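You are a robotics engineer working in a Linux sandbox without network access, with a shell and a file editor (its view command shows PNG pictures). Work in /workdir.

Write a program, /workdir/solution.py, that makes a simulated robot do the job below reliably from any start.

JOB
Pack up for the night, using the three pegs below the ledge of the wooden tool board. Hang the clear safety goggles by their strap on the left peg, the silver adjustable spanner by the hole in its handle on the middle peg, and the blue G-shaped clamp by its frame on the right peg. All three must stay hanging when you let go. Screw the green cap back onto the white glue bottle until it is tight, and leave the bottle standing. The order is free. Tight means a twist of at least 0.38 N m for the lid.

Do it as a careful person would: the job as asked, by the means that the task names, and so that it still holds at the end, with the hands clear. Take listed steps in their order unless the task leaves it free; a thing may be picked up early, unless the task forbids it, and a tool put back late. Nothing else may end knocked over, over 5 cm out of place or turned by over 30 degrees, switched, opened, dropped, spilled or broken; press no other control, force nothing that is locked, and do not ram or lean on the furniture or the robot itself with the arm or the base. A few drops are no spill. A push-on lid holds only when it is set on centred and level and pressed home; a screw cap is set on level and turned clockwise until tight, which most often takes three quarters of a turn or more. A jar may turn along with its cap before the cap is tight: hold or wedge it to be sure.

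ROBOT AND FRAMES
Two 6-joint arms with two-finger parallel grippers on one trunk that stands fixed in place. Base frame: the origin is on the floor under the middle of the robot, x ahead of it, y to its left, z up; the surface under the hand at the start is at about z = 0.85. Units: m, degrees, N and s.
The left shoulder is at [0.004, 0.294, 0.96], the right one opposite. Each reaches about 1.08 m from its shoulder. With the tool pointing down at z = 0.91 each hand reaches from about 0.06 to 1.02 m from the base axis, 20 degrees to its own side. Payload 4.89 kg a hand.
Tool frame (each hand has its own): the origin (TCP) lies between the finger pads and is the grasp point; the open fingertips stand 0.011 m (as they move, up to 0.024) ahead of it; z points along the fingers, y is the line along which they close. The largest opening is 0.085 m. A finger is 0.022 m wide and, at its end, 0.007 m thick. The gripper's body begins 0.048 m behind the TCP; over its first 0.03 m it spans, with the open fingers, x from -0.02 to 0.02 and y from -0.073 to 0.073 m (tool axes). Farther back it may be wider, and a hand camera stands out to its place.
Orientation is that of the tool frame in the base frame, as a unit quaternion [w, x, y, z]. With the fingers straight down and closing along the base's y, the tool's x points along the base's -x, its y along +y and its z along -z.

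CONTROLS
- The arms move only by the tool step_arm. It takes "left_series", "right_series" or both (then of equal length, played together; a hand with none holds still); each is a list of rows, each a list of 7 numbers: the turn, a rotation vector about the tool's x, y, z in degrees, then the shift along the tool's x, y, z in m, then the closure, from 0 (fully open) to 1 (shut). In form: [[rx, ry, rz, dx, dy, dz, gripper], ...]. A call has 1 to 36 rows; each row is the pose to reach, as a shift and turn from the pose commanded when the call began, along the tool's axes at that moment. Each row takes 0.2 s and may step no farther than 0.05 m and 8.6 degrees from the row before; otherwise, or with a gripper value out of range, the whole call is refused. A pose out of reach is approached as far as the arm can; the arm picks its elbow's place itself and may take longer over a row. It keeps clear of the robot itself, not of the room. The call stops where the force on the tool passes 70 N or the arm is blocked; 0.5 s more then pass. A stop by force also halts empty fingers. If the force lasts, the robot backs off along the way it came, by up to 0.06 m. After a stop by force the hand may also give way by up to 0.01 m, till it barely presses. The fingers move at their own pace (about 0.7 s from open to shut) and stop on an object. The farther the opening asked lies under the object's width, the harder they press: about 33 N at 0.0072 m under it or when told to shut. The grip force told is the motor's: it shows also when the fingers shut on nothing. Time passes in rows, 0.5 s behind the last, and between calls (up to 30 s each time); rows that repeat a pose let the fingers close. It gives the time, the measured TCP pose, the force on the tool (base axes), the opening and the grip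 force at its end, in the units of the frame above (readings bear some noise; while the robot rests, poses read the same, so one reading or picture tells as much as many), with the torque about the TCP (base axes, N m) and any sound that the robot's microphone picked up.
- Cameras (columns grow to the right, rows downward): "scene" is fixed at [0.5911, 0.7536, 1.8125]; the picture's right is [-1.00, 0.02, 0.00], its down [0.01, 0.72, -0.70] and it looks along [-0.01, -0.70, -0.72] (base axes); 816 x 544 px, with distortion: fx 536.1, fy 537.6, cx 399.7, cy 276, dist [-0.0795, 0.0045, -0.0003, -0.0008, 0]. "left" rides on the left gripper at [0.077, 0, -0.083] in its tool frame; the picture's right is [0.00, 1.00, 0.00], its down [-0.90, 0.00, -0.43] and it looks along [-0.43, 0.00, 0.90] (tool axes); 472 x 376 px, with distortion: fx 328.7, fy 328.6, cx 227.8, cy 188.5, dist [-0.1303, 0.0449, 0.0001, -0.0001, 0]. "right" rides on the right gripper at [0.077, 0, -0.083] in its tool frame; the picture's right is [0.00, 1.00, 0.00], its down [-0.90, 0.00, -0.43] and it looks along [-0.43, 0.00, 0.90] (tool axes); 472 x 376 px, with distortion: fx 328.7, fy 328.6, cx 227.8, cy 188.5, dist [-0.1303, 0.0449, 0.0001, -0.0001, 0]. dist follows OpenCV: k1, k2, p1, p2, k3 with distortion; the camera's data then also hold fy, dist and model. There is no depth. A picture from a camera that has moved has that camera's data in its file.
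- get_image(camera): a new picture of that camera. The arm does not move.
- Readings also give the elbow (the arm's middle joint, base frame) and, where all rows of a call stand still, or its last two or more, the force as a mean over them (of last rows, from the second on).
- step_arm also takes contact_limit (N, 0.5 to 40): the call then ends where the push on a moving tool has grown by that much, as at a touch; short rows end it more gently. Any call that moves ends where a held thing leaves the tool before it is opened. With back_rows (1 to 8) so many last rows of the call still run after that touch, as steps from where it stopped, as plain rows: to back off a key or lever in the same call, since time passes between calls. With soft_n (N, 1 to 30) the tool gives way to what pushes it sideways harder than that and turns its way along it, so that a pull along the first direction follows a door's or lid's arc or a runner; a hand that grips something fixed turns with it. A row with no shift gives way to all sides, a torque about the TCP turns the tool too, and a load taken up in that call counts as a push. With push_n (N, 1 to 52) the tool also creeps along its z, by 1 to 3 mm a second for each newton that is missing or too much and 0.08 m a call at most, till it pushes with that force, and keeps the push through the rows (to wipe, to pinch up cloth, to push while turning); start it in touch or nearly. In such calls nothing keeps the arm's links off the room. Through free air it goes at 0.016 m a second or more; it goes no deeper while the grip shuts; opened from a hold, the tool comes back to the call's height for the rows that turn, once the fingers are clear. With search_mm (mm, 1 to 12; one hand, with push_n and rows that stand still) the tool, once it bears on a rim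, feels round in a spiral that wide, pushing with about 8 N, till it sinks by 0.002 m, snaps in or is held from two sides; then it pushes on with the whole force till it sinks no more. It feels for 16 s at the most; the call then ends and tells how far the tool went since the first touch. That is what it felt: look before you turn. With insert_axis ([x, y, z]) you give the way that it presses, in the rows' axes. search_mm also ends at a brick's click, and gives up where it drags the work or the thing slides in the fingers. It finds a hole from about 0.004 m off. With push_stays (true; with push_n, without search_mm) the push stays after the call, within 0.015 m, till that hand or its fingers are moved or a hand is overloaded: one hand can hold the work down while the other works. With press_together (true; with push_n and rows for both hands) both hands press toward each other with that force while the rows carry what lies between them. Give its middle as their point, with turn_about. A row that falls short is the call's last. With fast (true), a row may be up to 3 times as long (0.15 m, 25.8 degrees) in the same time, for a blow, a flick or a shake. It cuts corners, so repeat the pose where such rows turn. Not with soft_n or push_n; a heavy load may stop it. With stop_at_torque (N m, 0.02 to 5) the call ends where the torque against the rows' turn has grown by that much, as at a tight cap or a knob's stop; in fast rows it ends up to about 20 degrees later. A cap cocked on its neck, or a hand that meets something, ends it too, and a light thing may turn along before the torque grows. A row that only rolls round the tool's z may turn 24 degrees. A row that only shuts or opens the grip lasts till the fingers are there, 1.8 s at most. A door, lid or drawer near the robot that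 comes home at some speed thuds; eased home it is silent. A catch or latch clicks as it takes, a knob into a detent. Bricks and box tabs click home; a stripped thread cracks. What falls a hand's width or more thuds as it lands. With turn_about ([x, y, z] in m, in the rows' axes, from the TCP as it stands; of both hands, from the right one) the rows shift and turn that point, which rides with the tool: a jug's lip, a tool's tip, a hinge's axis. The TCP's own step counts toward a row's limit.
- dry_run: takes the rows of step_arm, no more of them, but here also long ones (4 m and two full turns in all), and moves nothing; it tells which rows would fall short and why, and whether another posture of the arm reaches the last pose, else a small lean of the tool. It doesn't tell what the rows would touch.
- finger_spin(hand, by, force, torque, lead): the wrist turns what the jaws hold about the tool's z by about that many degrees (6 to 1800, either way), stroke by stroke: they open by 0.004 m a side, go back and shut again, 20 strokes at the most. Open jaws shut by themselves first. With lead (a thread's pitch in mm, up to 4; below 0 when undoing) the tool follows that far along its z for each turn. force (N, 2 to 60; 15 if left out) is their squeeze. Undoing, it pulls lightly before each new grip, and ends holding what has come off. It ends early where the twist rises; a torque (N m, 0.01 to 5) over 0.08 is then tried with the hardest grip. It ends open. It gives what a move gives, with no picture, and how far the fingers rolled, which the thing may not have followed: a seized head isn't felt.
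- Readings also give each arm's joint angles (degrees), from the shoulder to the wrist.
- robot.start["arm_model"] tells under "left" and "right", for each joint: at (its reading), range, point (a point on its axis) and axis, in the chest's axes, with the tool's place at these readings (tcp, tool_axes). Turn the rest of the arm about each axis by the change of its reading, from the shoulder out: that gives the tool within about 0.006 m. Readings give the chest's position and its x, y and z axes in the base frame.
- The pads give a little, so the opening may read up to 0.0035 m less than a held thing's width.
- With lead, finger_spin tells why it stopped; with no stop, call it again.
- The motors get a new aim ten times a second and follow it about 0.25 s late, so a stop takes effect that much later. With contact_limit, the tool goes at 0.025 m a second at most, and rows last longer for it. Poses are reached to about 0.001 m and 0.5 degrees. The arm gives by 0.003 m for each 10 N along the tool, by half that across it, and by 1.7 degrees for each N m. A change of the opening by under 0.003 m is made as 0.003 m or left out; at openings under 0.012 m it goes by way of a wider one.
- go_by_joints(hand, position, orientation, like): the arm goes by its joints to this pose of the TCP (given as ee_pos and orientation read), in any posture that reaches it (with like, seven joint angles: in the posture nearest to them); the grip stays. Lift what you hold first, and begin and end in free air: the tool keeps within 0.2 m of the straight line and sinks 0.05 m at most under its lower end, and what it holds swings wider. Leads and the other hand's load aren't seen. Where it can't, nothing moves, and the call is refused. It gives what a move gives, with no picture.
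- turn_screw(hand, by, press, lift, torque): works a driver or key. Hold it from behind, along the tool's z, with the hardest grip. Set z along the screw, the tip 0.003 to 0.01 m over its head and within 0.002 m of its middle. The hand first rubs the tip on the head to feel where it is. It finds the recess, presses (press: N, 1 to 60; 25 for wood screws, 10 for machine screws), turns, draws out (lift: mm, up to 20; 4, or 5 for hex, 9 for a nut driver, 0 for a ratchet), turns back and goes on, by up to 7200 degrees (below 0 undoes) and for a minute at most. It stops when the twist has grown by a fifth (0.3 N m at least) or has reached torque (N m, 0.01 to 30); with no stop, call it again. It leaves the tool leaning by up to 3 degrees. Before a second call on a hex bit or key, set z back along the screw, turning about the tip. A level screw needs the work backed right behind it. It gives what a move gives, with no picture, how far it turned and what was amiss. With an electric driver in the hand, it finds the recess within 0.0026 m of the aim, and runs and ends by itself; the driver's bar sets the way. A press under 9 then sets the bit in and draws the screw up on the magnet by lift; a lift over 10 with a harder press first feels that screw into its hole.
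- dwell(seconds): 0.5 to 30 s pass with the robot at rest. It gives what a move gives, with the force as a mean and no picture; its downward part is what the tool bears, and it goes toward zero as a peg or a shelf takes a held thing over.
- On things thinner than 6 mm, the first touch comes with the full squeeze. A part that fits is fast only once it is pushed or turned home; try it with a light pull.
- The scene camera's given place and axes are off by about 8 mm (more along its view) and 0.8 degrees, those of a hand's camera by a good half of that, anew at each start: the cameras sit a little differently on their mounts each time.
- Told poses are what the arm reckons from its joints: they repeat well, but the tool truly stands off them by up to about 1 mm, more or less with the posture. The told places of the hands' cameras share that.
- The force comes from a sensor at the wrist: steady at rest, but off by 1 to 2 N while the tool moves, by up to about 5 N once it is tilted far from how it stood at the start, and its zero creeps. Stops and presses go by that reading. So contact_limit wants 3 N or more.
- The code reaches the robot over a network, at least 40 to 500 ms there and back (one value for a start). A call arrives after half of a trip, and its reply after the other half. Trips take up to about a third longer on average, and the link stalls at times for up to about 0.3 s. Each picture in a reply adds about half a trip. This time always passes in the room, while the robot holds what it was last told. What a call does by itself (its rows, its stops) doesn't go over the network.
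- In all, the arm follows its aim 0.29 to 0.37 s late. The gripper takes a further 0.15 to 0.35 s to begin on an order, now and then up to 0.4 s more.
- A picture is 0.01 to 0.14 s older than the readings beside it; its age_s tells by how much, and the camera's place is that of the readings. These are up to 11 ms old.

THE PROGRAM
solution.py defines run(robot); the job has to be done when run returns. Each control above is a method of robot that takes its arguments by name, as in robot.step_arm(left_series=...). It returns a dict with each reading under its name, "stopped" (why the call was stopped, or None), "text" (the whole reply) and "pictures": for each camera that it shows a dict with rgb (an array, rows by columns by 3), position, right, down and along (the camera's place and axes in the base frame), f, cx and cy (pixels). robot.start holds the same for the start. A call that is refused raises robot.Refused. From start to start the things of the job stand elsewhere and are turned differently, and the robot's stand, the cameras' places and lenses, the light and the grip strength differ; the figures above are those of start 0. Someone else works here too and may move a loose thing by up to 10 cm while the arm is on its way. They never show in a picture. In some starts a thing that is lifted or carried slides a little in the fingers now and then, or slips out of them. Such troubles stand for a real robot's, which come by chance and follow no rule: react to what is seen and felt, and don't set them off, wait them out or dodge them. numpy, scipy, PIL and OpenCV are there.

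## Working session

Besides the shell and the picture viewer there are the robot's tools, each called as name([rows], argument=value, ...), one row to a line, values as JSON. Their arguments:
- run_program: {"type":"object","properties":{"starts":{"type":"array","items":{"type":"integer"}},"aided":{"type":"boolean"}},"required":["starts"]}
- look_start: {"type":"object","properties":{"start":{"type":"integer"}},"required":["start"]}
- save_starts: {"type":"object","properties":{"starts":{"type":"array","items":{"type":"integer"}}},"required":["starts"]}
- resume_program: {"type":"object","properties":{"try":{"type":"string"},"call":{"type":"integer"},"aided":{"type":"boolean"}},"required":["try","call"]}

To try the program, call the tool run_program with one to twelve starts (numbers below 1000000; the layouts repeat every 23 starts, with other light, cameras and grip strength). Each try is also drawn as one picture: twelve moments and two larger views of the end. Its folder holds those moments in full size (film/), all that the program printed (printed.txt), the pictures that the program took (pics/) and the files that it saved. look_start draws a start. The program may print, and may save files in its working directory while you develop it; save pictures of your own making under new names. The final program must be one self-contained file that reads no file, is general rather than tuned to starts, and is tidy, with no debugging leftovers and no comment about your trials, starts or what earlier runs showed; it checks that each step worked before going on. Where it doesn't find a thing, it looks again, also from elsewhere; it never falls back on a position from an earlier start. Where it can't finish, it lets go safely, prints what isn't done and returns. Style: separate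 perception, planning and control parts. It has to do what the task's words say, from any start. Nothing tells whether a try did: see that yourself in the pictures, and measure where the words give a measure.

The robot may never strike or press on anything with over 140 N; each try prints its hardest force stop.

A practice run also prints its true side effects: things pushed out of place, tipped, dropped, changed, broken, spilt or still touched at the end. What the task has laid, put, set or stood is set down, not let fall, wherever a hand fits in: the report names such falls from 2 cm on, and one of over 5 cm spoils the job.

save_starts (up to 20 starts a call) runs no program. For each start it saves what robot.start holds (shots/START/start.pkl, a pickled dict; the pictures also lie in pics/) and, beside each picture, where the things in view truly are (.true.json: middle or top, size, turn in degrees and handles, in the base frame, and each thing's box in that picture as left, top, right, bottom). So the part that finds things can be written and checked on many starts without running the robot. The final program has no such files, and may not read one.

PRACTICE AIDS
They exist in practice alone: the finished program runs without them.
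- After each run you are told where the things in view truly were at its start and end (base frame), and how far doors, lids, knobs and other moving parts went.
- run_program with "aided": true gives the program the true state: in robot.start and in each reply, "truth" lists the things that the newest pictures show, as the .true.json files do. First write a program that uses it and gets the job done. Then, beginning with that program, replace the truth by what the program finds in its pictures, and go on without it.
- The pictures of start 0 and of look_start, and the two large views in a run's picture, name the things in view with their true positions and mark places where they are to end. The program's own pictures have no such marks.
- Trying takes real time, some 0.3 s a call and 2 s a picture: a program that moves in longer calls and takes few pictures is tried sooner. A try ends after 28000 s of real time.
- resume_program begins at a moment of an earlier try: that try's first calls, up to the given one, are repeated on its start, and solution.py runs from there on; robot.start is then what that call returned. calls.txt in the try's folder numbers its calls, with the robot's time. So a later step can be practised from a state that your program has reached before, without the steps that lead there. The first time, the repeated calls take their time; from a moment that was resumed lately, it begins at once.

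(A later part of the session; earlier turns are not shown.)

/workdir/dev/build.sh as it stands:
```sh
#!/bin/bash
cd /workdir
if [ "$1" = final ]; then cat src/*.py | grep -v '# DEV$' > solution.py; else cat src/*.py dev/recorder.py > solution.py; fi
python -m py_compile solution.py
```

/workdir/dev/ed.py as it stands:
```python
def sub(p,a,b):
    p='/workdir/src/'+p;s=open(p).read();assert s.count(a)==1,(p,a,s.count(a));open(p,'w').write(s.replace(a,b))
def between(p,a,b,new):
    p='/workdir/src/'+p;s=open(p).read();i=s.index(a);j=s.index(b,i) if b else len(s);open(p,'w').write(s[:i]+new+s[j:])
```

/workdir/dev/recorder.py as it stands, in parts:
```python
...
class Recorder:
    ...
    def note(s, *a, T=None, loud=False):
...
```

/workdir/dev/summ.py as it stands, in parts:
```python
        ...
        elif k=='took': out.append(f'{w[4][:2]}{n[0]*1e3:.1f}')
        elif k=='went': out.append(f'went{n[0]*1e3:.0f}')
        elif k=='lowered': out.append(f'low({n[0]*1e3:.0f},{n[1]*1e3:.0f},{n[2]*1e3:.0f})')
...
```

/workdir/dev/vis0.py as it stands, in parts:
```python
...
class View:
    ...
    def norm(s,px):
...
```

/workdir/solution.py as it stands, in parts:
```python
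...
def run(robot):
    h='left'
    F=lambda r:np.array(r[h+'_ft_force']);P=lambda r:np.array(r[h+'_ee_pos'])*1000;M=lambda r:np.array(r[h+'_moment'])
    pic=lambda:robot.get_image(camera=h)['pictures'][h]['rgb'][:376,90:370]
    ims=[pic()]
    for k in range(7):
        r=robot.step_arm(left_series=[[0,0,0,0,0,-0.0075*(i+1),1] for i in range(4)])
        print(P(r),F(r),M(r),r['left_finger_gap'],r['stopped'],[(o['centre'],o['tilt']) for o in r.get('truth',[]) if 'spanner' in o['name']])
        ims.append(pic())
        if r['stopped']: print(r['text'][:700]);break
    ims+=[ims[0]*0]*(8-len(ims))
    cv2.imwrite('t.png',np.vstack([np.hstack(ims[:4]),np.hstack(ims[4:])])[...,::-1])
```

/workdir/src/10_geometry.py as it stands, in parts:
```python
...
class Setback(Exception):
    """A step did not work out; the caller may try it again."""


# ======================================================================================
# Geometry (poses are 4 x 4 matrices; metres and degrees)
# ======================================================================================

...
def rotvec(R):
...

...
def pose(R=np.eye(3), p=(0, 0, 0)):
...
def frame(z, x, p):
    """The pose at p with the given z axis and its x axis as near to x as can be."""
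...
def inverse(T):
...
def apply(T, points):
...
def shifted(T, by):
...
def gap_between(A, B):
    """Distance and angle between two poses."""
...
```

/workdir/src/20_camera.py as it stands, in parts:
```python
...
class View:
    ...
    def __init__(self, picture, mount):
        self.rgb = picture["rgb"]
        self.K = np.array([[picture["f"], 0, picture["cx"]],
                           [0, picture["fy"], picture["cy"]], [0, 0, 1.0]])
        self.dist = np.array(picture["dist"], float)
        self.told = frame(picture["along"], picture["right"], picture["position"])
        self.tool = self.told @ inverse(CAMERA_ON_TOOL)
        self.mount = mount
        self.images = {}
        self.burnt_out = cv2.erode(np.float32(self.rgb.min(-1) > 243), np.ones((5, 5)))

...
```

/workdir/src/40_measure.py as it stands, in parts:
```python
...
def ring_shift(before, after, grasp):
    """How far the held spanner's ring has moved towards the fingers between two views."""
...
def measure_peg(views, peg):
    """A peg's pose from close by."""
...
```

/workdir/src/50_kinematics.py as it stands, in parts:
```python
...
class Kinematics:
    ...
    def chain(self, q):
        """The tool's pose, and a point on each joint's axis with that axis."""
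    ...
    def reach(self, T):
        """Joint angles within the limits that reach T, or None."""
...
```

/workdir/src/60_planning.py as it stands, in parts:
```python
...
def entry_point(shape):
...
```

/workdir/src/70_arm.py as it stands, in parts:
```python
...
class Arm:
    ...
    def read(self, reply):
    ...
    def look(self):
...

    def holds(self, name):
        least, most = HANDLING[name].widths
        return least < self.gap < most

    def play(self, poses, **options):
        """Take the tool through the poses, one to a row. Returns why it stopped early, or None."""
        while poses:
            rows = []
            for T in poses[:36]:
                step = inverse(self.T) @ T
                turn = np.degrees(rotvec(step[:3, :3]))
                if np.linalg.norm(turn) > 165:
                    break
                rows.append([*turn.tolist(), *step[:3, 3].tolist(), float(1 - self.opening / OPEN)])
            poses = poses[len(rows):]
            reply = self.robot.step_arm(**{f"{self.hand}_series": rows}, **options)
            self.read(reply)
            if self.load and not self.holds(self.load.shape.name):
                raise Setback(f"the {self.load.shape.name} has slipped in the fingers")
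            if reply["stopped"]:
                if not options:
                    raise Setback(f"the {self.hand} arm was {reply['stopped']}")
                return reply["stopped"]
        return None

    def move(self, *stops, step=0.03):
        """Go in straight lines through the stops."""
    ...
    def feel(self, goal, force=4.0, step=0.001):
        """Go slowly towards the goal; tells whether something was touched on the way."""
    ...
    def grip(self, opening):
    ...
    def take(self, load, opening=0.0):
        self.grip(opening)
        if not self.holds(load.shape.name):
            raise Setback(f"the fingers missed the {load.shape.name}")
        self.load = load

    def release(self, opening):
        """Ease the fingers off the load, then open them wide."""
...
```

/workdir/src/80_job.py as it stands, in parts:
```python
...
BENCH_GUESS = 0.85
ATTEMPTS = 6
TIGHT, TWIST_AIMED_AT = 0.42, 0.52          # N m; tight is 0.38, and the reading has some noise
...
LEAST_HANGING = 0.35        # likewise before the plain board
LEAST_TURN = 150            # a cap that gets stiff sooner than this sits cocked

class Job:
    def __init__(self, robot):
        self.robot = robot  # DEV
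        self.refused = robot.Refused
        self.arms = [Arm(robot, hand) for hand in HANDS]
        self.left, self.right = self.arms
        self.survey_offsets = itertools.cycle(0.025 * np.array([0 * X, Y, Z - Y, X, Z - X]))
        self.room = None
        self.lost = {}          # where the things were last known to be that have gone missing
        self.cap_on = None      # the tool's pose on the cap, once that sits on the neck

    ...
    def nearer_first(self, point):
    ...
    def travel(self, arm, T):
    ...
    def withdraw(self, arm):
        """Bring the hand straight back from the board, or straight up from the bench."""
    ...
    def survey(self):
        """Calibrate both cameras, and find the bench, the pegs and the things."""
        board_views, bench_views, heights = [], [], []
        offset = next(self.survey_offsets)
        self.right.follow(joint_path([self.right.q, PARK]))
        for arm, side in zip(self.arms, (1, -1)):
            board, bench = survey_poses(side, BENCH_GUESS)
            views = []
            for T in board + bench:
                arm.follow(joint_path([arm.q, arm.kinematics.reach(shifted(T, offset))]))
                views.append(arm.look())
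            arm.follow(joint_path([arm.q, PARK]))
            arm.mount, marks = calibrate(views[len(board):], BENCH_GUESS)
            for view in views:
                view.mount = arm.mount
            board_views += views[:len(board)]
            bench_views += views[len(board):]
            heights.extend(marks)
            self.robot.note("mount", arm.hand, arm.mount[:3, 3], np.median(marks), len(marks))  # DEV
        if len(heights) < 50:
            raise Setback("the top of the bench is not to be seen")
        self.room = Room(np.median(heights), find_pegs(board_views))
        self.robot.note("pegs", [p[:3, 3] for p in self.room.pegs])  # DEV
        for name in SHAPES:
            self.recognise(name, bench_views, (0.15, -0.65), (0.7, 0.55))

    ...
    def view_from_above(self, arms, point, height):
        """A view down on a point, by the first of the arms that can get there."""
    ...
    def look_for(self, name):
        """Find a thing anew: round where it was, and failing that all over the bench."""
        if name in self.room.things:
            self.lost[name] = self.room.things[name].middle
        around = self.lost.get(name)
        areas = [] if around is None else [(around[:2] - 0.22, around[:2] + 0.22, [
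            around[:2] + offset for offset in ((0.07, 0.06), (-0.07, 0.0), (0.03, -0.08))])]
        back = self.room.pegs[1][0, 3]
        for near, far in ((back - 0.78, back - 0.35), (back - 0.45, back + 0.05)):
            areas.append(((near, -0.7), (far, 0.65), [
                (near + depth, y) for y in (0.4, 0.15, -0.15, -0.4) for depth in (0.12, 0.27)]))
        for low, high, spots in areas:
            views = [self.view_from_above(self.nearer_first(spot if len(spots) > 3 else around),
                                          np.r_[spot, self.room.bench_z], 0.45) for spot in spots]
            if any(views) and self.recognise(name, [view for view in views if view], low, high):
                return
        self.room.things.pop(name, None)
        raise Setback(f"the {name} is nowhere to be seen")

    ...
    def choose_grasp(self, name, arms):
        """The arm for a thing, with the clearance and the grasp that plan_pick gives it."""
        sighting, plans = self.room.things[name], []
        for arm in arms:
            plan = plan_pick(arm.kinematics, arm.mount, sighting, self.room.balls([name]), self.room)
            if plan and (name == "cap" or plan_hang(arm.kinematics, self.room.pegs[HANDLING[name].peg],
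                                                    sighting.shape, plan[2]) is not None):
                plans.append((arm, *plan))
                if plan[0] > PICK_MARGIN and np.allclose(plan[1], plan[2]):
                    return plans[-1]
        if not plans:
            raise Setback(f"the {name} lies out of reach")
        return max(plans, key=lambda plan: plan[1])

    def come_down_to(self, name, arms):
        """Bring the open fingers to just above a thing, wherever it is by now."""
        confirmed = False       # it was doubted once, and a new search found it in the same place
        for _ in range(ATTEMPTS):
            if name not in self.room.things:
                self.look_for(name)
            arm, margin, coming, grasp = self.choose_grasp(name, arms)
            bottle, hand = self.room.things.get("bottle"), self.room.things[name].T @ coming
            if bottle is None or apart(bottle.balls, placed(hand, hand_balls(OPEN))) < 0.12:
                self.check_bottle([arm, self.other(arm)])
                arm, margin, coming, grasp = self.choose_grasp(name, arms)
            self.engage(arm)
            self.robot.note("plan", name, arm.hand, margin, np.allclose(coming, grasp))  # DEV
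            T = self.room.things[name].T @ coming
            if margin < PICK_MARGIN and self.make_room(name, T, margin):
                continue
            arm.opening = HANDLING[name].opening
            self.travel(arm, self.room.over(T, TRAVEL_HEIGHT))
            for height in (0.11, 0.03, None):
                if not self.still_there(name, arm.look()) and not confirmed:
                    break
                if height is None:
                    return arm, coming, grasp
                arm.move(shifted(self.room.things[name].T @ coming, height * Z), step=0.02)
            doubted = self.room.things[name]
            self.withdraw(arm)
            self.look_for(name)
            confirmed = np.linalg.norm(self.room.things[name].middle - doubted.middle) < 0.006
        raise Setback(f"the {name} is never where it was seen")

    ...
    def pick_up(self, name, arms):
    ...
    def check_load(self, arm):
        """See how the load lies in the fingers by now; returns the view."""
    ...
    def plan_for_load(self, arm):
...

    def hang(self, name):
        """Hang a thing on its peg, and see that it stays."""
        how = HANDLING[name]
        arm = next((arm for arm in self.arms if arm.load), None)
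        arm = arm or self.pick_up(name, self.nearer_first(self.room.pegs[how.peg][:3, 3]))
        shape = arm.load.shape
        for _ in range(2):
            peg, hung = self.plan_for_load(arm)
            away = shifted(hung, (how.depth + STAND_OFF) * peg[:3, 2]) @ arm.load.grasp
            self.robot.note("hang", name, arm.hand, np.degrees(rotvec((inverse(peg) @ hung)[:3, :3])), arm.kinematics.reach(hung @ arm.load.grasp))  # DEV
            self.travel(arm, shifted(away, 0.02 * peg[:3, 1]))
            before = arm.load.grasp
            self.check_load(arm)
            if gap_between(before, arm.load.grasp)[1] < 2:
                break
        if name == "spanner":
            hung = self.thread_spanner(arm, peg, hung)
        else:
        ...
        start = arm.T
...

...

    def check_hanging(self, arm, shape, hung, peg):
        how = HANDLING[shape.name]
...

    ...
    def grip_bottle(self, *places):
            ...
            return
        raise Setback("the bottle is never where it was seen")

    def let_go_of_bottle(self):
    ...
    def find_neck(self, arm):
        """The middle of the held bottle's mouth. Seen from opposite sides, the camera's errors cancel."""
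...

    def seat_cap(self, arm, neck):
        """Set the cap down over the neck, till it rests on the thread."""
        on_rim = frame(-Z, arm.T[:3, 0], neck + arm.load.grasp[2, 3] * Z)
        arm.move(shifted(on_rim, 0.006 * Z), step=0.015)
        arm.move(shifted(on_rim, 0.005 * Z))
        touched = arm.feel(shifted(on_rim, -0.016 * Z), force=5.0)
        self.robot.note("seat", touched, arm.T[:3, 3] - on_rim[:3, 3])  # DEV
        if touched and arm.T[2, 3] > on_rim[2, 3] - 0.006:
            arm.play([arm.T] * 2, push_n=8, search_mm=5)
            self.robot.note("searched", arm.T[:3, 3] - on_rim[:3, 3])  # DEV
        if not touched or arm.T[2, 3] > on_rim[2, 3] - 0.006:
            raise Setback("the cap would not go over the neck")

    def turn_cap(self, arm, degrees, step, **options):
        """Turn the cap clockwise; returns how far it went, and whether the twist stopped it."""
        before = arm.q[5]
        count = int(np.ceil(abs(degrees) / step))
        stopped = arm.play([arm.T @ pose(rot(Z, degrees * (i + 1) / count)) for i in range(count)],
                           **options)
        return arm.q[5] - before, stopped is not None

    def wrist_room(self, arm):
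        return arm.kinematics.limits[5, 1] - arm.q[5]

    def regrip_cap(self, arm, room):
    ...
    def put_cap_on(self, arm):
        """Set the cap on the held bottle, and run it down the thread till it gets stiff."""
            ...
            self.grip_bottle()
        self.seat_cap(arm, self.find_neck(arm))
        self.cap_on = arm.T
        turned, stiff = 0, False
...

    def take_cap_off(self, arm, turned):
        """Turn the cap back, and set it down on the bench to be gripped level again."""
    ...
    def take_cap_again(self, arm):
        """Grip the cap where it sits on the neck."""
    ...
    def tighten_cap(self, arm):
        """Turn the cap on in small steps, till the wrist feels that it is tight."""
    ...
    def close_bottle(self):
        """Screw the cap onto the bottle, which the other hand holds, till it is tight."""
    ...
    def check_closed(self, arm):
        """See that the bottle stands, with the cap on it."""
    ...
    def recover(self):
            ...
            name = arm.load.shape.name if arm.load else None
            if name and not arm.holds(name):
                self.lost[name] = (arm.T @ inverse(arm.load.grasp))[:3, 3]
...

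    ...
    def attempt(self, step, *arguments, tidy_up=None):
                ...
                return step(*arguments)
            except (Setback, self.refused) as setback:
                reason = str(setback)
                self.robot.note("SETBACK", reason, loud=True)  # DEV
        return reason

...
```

```bash
cd /workdir && cat > dev/e.py <<'E'
exec(open('/workdir/dev/ed.py').read())
sub('10_geometry.py','''    """A step did not work out; the caller may try it again."""
''','''    """A step did not work out; the caller may try it again."""


class Slip(Setback):
    """A held thing has left the fingers."""
''')
sub('70_arm.py','''    def holds(self, name):
        least, most = HANDLING[name].widths
        return least < self.gap < most
''','''    def has_lost_load(self):
        return self.load is not None and self.gap < self.opening + 0.0012
''')
sub('70_arm.py','''            if self.load and not self.holds(self.load.shape.name):
                raise Setback(f"the {self.load.shape.name} has slipped in the fingers")
''','''            if self.has_lost_load():
                raise Slip(f"the {self.load.shape.name} slipped out of the fingers")
''')
sub('70_arm.py','''        if not self.holds(load.shape.name):
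            raise''','''        least, most = HANDLING[load.shape.name].widths
        if not least < self.gap < most:
            raise''')
sub('80_job.py','''            if name and not arm.holds(name):''','''            if arm.has_lost_load():''')
sub('80_job.py','ATTEMPTS = 6','ATTEMPTS = 10')
sub('80_job.py','''        self.survey_offsets = itertools.cycle(0.025 * np.array([0 * X, Y, Z - Y, X, Z - X]))
''','''        # A step that is tried again is tried a little differently.
        self.view_offsets = itertools.cycle(0.025 * np.array([0 * X, Y, Z - Y, X, Z - X]))
        self.aim_offsets = itertools.cycle(0.0006 * np.array([0 * X, 0 * X, X, Y, -X, -Y]))
''')
sub('80_job.py','offset = next(self.survey_offsets)','offset = next(self.view_offsets)')
sub('80_job.py','''        for low, high, spots in areas:
            views = [self.view_from_above(self.nearer_first(spot if len(spots) > 3 else around),
                                          np.r_[spot, self.room.bench_z], 0.45) for spot in spots]
''','''        for low, high, spots in areas:
            offset = next(self.view_offsets)
            views = [self.view_from_above(self.nearer_first(spot if len(spots) > 3 else around),
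                                          np.r_[spot, self.room.bench_z] + offset, 0.44)
                     for spot in spots]
''')
sub('80_job.py','f"the {name} is nowhere to be seen"','f"there is no sign of the {name}"')
sub('80_job.py','f"the {name} lies out of reach"','f"neither hand can get at the {name}"')
sub('80_job.py','f"the {name} is never where it was seen"','f"each look shows the {name} in another place"')
sub('80_job.py','"the bottle is never where it was seen"','"each look shows the bottle in another place"')
between('80_job.py','    def hang(self, name):','    def check_hanging','''    def bring_to_peg(self, arm):
        """Carry the load to before its peg; returns the peg, and the pose to hang it in."""
        how = HANDLING[arm.load.shape.name]
        for _ in range(2):
            peg, hung = self.plan_for_load(arm)
            away = shifted(hung, (how.depth + STAND_OFF) * peg[:3, 2]) @ arm.load.grasp
            self.robot.note("hang", arm.load.shape.name, arm.hand, np.degrees(rotvec((inverse(peg) @ hung)[:3, :3])), arm.kinematics.reach(hung @ arm.load.grasp))  # DEV
            self.travel(arm, shifted(away, 0.02 * peg[:3, 1]))
            before = arm.load.grasp
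            self.check_load(arm)
            if gap_between(before, arm.load.grasp)[1] < 2:
                break
        return peg, hung

    def hang(self, name):
        """Hang a thing on its peg, and see that it stays."""
        how = HANDLING[name]
        arm = next((arm for arm in self.arms if arm.load), None)
        arm = arm or self.pick_up(name, self.nearer_first(self.room.pegs[how.peg][:3, 3]))
        shape = arm.load.shape
        peg, hung = self.bring_to_peg(arm)
        try:
            if name == "spanner":
                hung = self.thread_spanner(arm, peg, hung)
            else:
                self.pass_over_peg(arm, peg, hung)
            hung = self.lower_onto_peg(arm, peg, hung)
        except Slip:
            # With the peg through it by then, the thing may hang all the same.
            if gap_between(arm.T @ inverse(arm.load.grasp), hung)[0] > 0.045:
                raise
        arm.release(how.opening + 0.01)
        arm.move(arm.T @ pose(p=[0, 0, -0.045]), step=0.006)
        arm.move(shifted(arm.T, 0.15 * peg[:3, 2] - 0.01 * Z))
        self.check_hanging(arm, shape, hung, peg)

    def pass_over_peg(self, arm, peg, hung):
        """Pass a wide opening over the peg."""
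        shape, grasp = arm.load.shape, arm.load.grasp
        T = hung @ pose(p=-entry_point(shape)) @ grasp
        arm.move(shifted(T, (HANDLING[shape.name].depth + 0.03) * peg[:3, 2]), step=0.02)
        self.check_load(arm)
        T = hung @ pose(p=-entry_point(shape)) @ arm.load.grasp
        arm.move(shifted(T, (HANDLING[shape.name].depth + 0.02) * peg[:3, 2]), step=0.01)
        if arm.feel(T, step=0.002) and gap_between(arm.T, T)[0] > 0.01:
            raise Setback(f"the {shape.name} met something on the way onto the peg")
        arm.move(shifted(arm.T, hung[:3, :3] @ (entry_point(shape) * [0.6, 1, 1])), step=0.004)

    def thread_spanner(self, arm, peg, hung):
        """Thread the spanner's hole, which is hardly wider than the peg; returns its pose there."""
        depth, out = HANDLING["spanner"].depth, peg[:3, 2]
        views = []
        for side in (1, -1):
            beside = shifted(hung, (depth + 0.03) * out + 0.028 * side * peg[:3, 1])
            arm.move(beside @ arm.load.grasp)
            views.append(self.check_load(arm))
        tip = measure_peg(views, peg) @ pose(p=next(self.aim_offsets))
        self.robot.note("thread", tip[:3, 3] - peg[:3, 3])  # DEV
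        grasp = arm.load.grasp
        on_tip = pose(hung[:3, :3], tip[:3, 3]) @ grasp
        start = shifted(on_tip, 0.011 * out)
        arm.move(start, step=0.012)
        before = arm.look()
        for _ in range(2):
            miss = apply(inverse(tip), (arm.T @ inverse(grasp))[:3, 3])[:2]
            self.robot.note("miss", miss)  # DEV
            if np.linalg.norm(miss) > 0.0005:
                arm.move(start)
        for deep, step in ((0.004, 0.001), (depth, 0.002)):
            goal = shifted(on_tip, -deep * out)
            for _ in range(3):          # a mere graze of the peg stops the hand, too
                if not arm.feel(goal, force=5.0, step=step):
                    break
                self.robot.note("graze", gap_between(arm.T, goal)[0])  # DEV
            # A peg that misses the hole takes little force to swing the spanner in the fingers.
            swing = ring_shift(before, arm.look(), grasp)
            self.robot.note("went", deep - gap_between(arm.T, goal)[0], swing, apply(inverse(tip), (arm.T @ inverse(grasp))[:3, 3]))  # DEV
            if swing > 0.0008 or gap_between(arm.T, goal)[0] > 0.003 + 0.2 * deep:
                arm.move(start, step=0.003)
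                raise Setback("the spanner's hole did not go onto the peg")
        return arm.T @ inverse(grasp)

    def lower_onto_peg(self, arm, peg, hung):
        """Lower the load till the peg bears it; returns its pose there."""
        start = arm.T
        if not arm.feel(shifted(hung @ arm.load.grasp, -0.012 * peg[:3, 0]), force=3.0):
            arm.move(start, step=0.005)
            raise Setback(f"the peg did not take the {arm.load.shape.name}")
        self.robot.note("lowered", arm.load.shape.name, apply(inverse(peg), (arm.T @ inverse(arm.load.grasp))[:3, 3]))  # DEV
        return arm.T @ inverse(arm.load.grasp)

''')
between('80_job.py','    def seat_cap','    def turn_cap','''    def seat_cap(self, arm, neck):
        """Set the cap down over the neck; tells whether it came to rest on the thread."""
        load = arm.load
        on_rim = frame(-Z, arm.T[:3, 0], neck + load.grasp[2, 3] * Z)
        arm.move(shifted(on_rim, 0.012 * Z), step=0.015)
        arm.move(shifted(on_rim, 0.011 * Z))
        if not arm.feel(shifted(on_rim, -0.022 * Z), force=5.0):
            return False
        self.robot.note("seat", arm.T[:3, 3] - on_rim[:3, 3])  # DEV
        seated = shifted(on_rim, -THREAD_DEPTH * Z)
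        if gap_between(arm.T, seated)[0] > 0.0025:
            arm.play([arm.T] * 2, push_n=8, search_mm=6)
            self.robot.note("searched", arm.T[:3, 3] - on_rim[:3, 3])  # DEV
        if arm.T[2, 3] > seated[2, 3] + 0.003:
            return False
        if gap_between(arm.T, seated)[0] > 0.0025:
            # The cap had slid in the fingers: grip it anew, in line with the neck.
            arm.release(HANDLING["cap"].opening)
            self.cap_on = seated
            arm.move(seated, step=0.003)
            arm.take(load)
        return True

''')
sub('80_job.py','''        self.seat_cap(arm, self.find_neck(arm))
''','''        if not self.seat_cap(arm, self.find_neck(arm)):
            self.take_cap_off(arm, 0)
            raise Setback("the cap would not go over the neck")
''')
sub('80_job.py','''LEAST_TURN = 150 ''','''THREAD_DEPTH = 0.0095       # how far the cap goes over the neck before the thread bears it
LEAST_TURN = 150 ''')
sub('80_job.py','''            except (Setback, self.refused) as setback:
                reason = str(setback)
''','''            except (Setback, self.refused, ValueError, cv2.error) as setback:
                reason = str(setback)
''')
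E
python3 dev/e.py; grep -n "def gap_between" -A6 src/10_geometry.py; grep -h " seat " runs/01[56]*/log.txt runs/021*/log.txt | sed 's/.*\[//; s/\]//' | awk '{printf "%.1f,%.1f,%.1f  ",$1*1000,$2*1000,$3*1000}'; grep -n "def put_cap_on" -A75 src/80_job.py | sed -n 20,80p
```

```text
73:def gap_between(A, B):
74-    """Distance and angle between two poses."""
75-    angle = np.degrees(np.linalg.norm(rotvec(A[:3, :3].T @ B[:3, :3])))
76-    return np.linalg.norm(A[:3, 3] - B[:3, 3]), angle
77-
78-
79-def straight(A, B, step, turn):
0.5,0.1,-0.1  -0.3,0.1,-12.9  -0.1,0.3,-9.1  0.1,0.3,-10.8  -0.0,0.5,-11.7  0.1,-0.5,-0.5  0.3,0.6,-7.6  0.1,0.3,-9.3  0.3,0.7,-0.5  -0.7,0.3,-9.4  -0.4,0.2,-10.5  -0.1,-0.2,-9.1  -0.3,0.0,-9.7  0.2,0.2,-9.6  -0.2,0.3,-9.2  -0.2,0.6,-9.7  0.1,0.3,-9.5  0.2,-0.1,-4.1  -0.2,0.3,-10.2  0.2,0.2,-8.7  0.1,0.5,-9.8  -0.0,0.6,-9.1  -0.2,0.0,-9.3  -0.5,0.5,-10.0  0.0,0.3,-9.3  0.4,0.1,-9.4  -0.3,0.0,-3.3  -0.2,-0.1,-10.1  0.3,0.4,-8.9  0.1,0.2,-9.5  0.4,0.2,-16.3  -0.1,0.1,-16.3  0.2,0.2,-11.5  0.2,-0.7,-0.3  512-            self.take_cap_off(arm, turned if stiff else 0)
513-            raise Setback("the cap does not run down the thread")
514-        self.cap_on = arm.T
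515-
516-    def take_cap_off(self, arm, turned):
517-        """Turn the cap back, and set it down on the bench to be gripped level again."""
518-        self.turn_cap(arm, -turned - 5, 8)
519-        if arm.feel(shifted(arm.T, 0.025 * Z), force=8.0):
520-            raise Setback("the cap is stuck on the neck")
521-        self.cap_on = None
522-        self.withdraw(arm)
523-        self.let_go_of_bottle()
524-        self.put_back(arm)
525-
526-    def take_cap_again(self, arm):
527-        """Grip the cap where it sits on the neck."""
528-        T, self.cap_on = self.cap_on, None
529-        T = frame(-Z, -X, T[:3, 3])
530-        arm.opening = HANDLING["cap"].opening
531-        self.travel(arm, shifted(T, 0.07 * Z))
532-        arm.feel(T, step=0.003)
533-        self.lost["cap"] = T[:3, 3]
534-        arm.take(Load(CAP, grasps(CAP, arm.mount)[0], T))
535-        self.cap_on = T
536-
537-    def tighten_cap(self, arm):
538-        """Turn the cap on in small steps, till the wrist feels that it is tight."""
539-        idle, twist = self.regrip_cap(arm, 65), 0
540-        for _ in range(20):
541-            self.turn_cap(arm, 3, 3)
542-            twist = max(twist, arm.moment[2] - idle)
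543-            self.robot.note("twist", arm.moment[2] - idle)  # DEV
544-            if twist > TWIST_AIMED_AT:
545-                break
546-        self.turn_cap(arm, -1.5, 2)
547-        self.robot.note("eased", arm.moment[2] - idle)  # DEV
548-        if twist < TIGHT:
549-            raise Setback("the cap does not get tight")
550-
551-    def close_bottle(self):
552-        """Screw the cap onto the bottle, which the other hand holds, till it is tight."""
553-        arm = self.right
554-        if self.cap_on is None:
555-            self.put_cap_on(arm)
556-        else:
557-            self.take_cap_again(arm)
558-        self.tighten_cap(arm)
559-        arm.release(HANDLING["cap"].opening)
560-        self.withdraw(arm)
561-        self.let_go_of_bottle()
562-        self.check_closed(arm)
563-
564-    def check_closed(self, arm):
565-        """See that the bottle stands, with the cap on it."""
566-        bottle = self.room.things["bottle"].T[:3, 3]
567-        cap = Sighting(CAP, pose(p=bottle + CLOSED_HEIGHT * Z - CAP_HEIGHT * Z))
568-        view = self.view_from_above([arm], cap.T[:3, 3], 0.21)
```

```bash
cd /workdir && cat > dev/e.py <<'E'
exec(open('/workdir/dev/ed.py').read())
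between('80_job.py','    def close_bottle','    def check_closed','''    def close_bottle(self):
        """Screw the cap onto the bottle, which the other hand holds, till it is tight."""
        arm = self.right
        if self.cap_on is None:
            self.put_cap_on(arm)
        elif self.left.load:
            self.take_cap_again(arm)
        if arm.load:
            self.tighten_cap(arm)
            arm.release(HANDLING["cap"].opening)
            self.withdraw(arm)
            self.let_go_of_bottle()
        self.check_closed(arm)

''')
E
python3 dev/e.py
cat > dev/fault.py <<'E'


# fault injection (development only)
FAULTS = __FAULTS__
_run = run
def run(robot):
    key = round(float(robot.start["pictures"]["scene"]["position"][2]), 4), round(float(robot.start["pictures"]["scene"]["f"]), 1)
    only, faults = FAULTS[key]; faults = list(faults); print(only, faults)
    hang, close, take, move, turn = Job.hang, Job.close_bottle, Arm.take, Arm.move, Job.turn_cap
    Job.hang = lambda s, name: hang(s, name) if name in only else None
    Job.close_bottle = lambda s: close(s) if "cap" in only else None
    def nxt(kind, name):
        for f in faults:
            if f[0] == kind and f[1] == name: faults.remove(f); return f
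    def take2(s, load, opening=0.0):
        f = s.T[2, 3] < 0.9 and nxt("grip", load.shape.name)
        if f: s.move(s.T @ pose(p=[0, 0, 0.018]) @ pose(rot(Y, f[4]), [f[2], 0, -f[3]]) @ pose(p=[0, 0, -0.018]))
        take(s, load, opening)
    def move2(s, *stops, step=0.03):
        f = s.load and step == 0.025 and nxt("drop", s.load.shape.name)
        if f:
            move(s, shifted(s.T, (f[2] - 0.03) * Z), step=step)
            if len(f) > 3: move(s, shifted(s.T, np.array(f[3])) @ pose(rot(Y, f[4])))
            load, s.load = s.load, None; s.grip(s.gap + 0.006); s.robot.dwell(seconds=1.0); s.load = load; s.grip(0)
        move(s, *stops, step=step)
    def turn2(s, arm, degrees, step, **o):
        r = turn(s, arm, degrees, step, **o)
        if o and nxt("turn", "cap"): raise Setback("injected")
        return r
    Arm.take, Arm.move, Job.turn_cap = take2, move2, turn2
    init = Job.__init__
    def init2(s, r):
        init(s, r); s.aim_offsets = itertools.chain([np.array(f[2]) for f in faults if f[0] == "aim"], s.aim_offsets)
    Job.__init__ = init2
    _run(robot)
E
cat > dev/mkfault.py <<'E'
import pickle,sys,os
F=eval(open('/workdir/dev/faults.txt').read());D={}
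for s,f in F.items():
    p=pickle.load(open(f'/workdir/shots/{s}/start.pkl','rb'))['pictures']['scene'];D[round(float(p['position'][2]),4),round(float(p['f']),1)]=f
os.system('/workdir/dev/build.sh')
open('/workdir/solution.py','a').write(open('/workdir/dev/fault.py').read().replace('__FAULTS__',repr(D)))
print(list(F))
E
cat > dev/faults.txt <<'E'
{200:(["cap"],[("grip","cap",0.006,0,0)]),
201:(["cap"],[("grip","cap",0,0.0015,7)]),
202:(["cap"],[("grip","cap",0.004,0.004,0)]),
203:(["cap"],[("grip","cap",-0.004,0.002,-9),("turn","cap")]),
204:(["spanner"],[("aim","",(0,0.002,0)),("aim","",(0.002,0,0)),("aim","",(-0.002,0,0))]),
205:(["goggles"],[("drop","goggles",0.3),("drop","goggles",0.3,(0.08,0,0),-30)]),
206:(["spanner"],[("drop","spanner",0.2),("drop","spanner",0.3)]),
207:(["clamp"],[("drop","clamp",0.15),("drop","clamp",0.3)]),
208:(["cap"],[("drop","cap",0.08),("drop","cap",0.25)]),
209:(["cap"],[("drop","cap",0.15)]),
}
E
python3 dev/mkfault.py; sed -i "s/elif k=='went': out.append(f'went{n\[0\]\*1e3:.0f}')/elif k=='went': out.append(f'went{n[0]*1e3:.0f}\/{n[1]*1e3:.1f}')\n        elif k=='graze': out.append('gz')/" dev/summ.py; grep -c gz dev/summ.py; python3 -c "import solution"
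```

```text
[200, 201, 202, 203, 204, 205, 206, 207, 208, 209]
1
```

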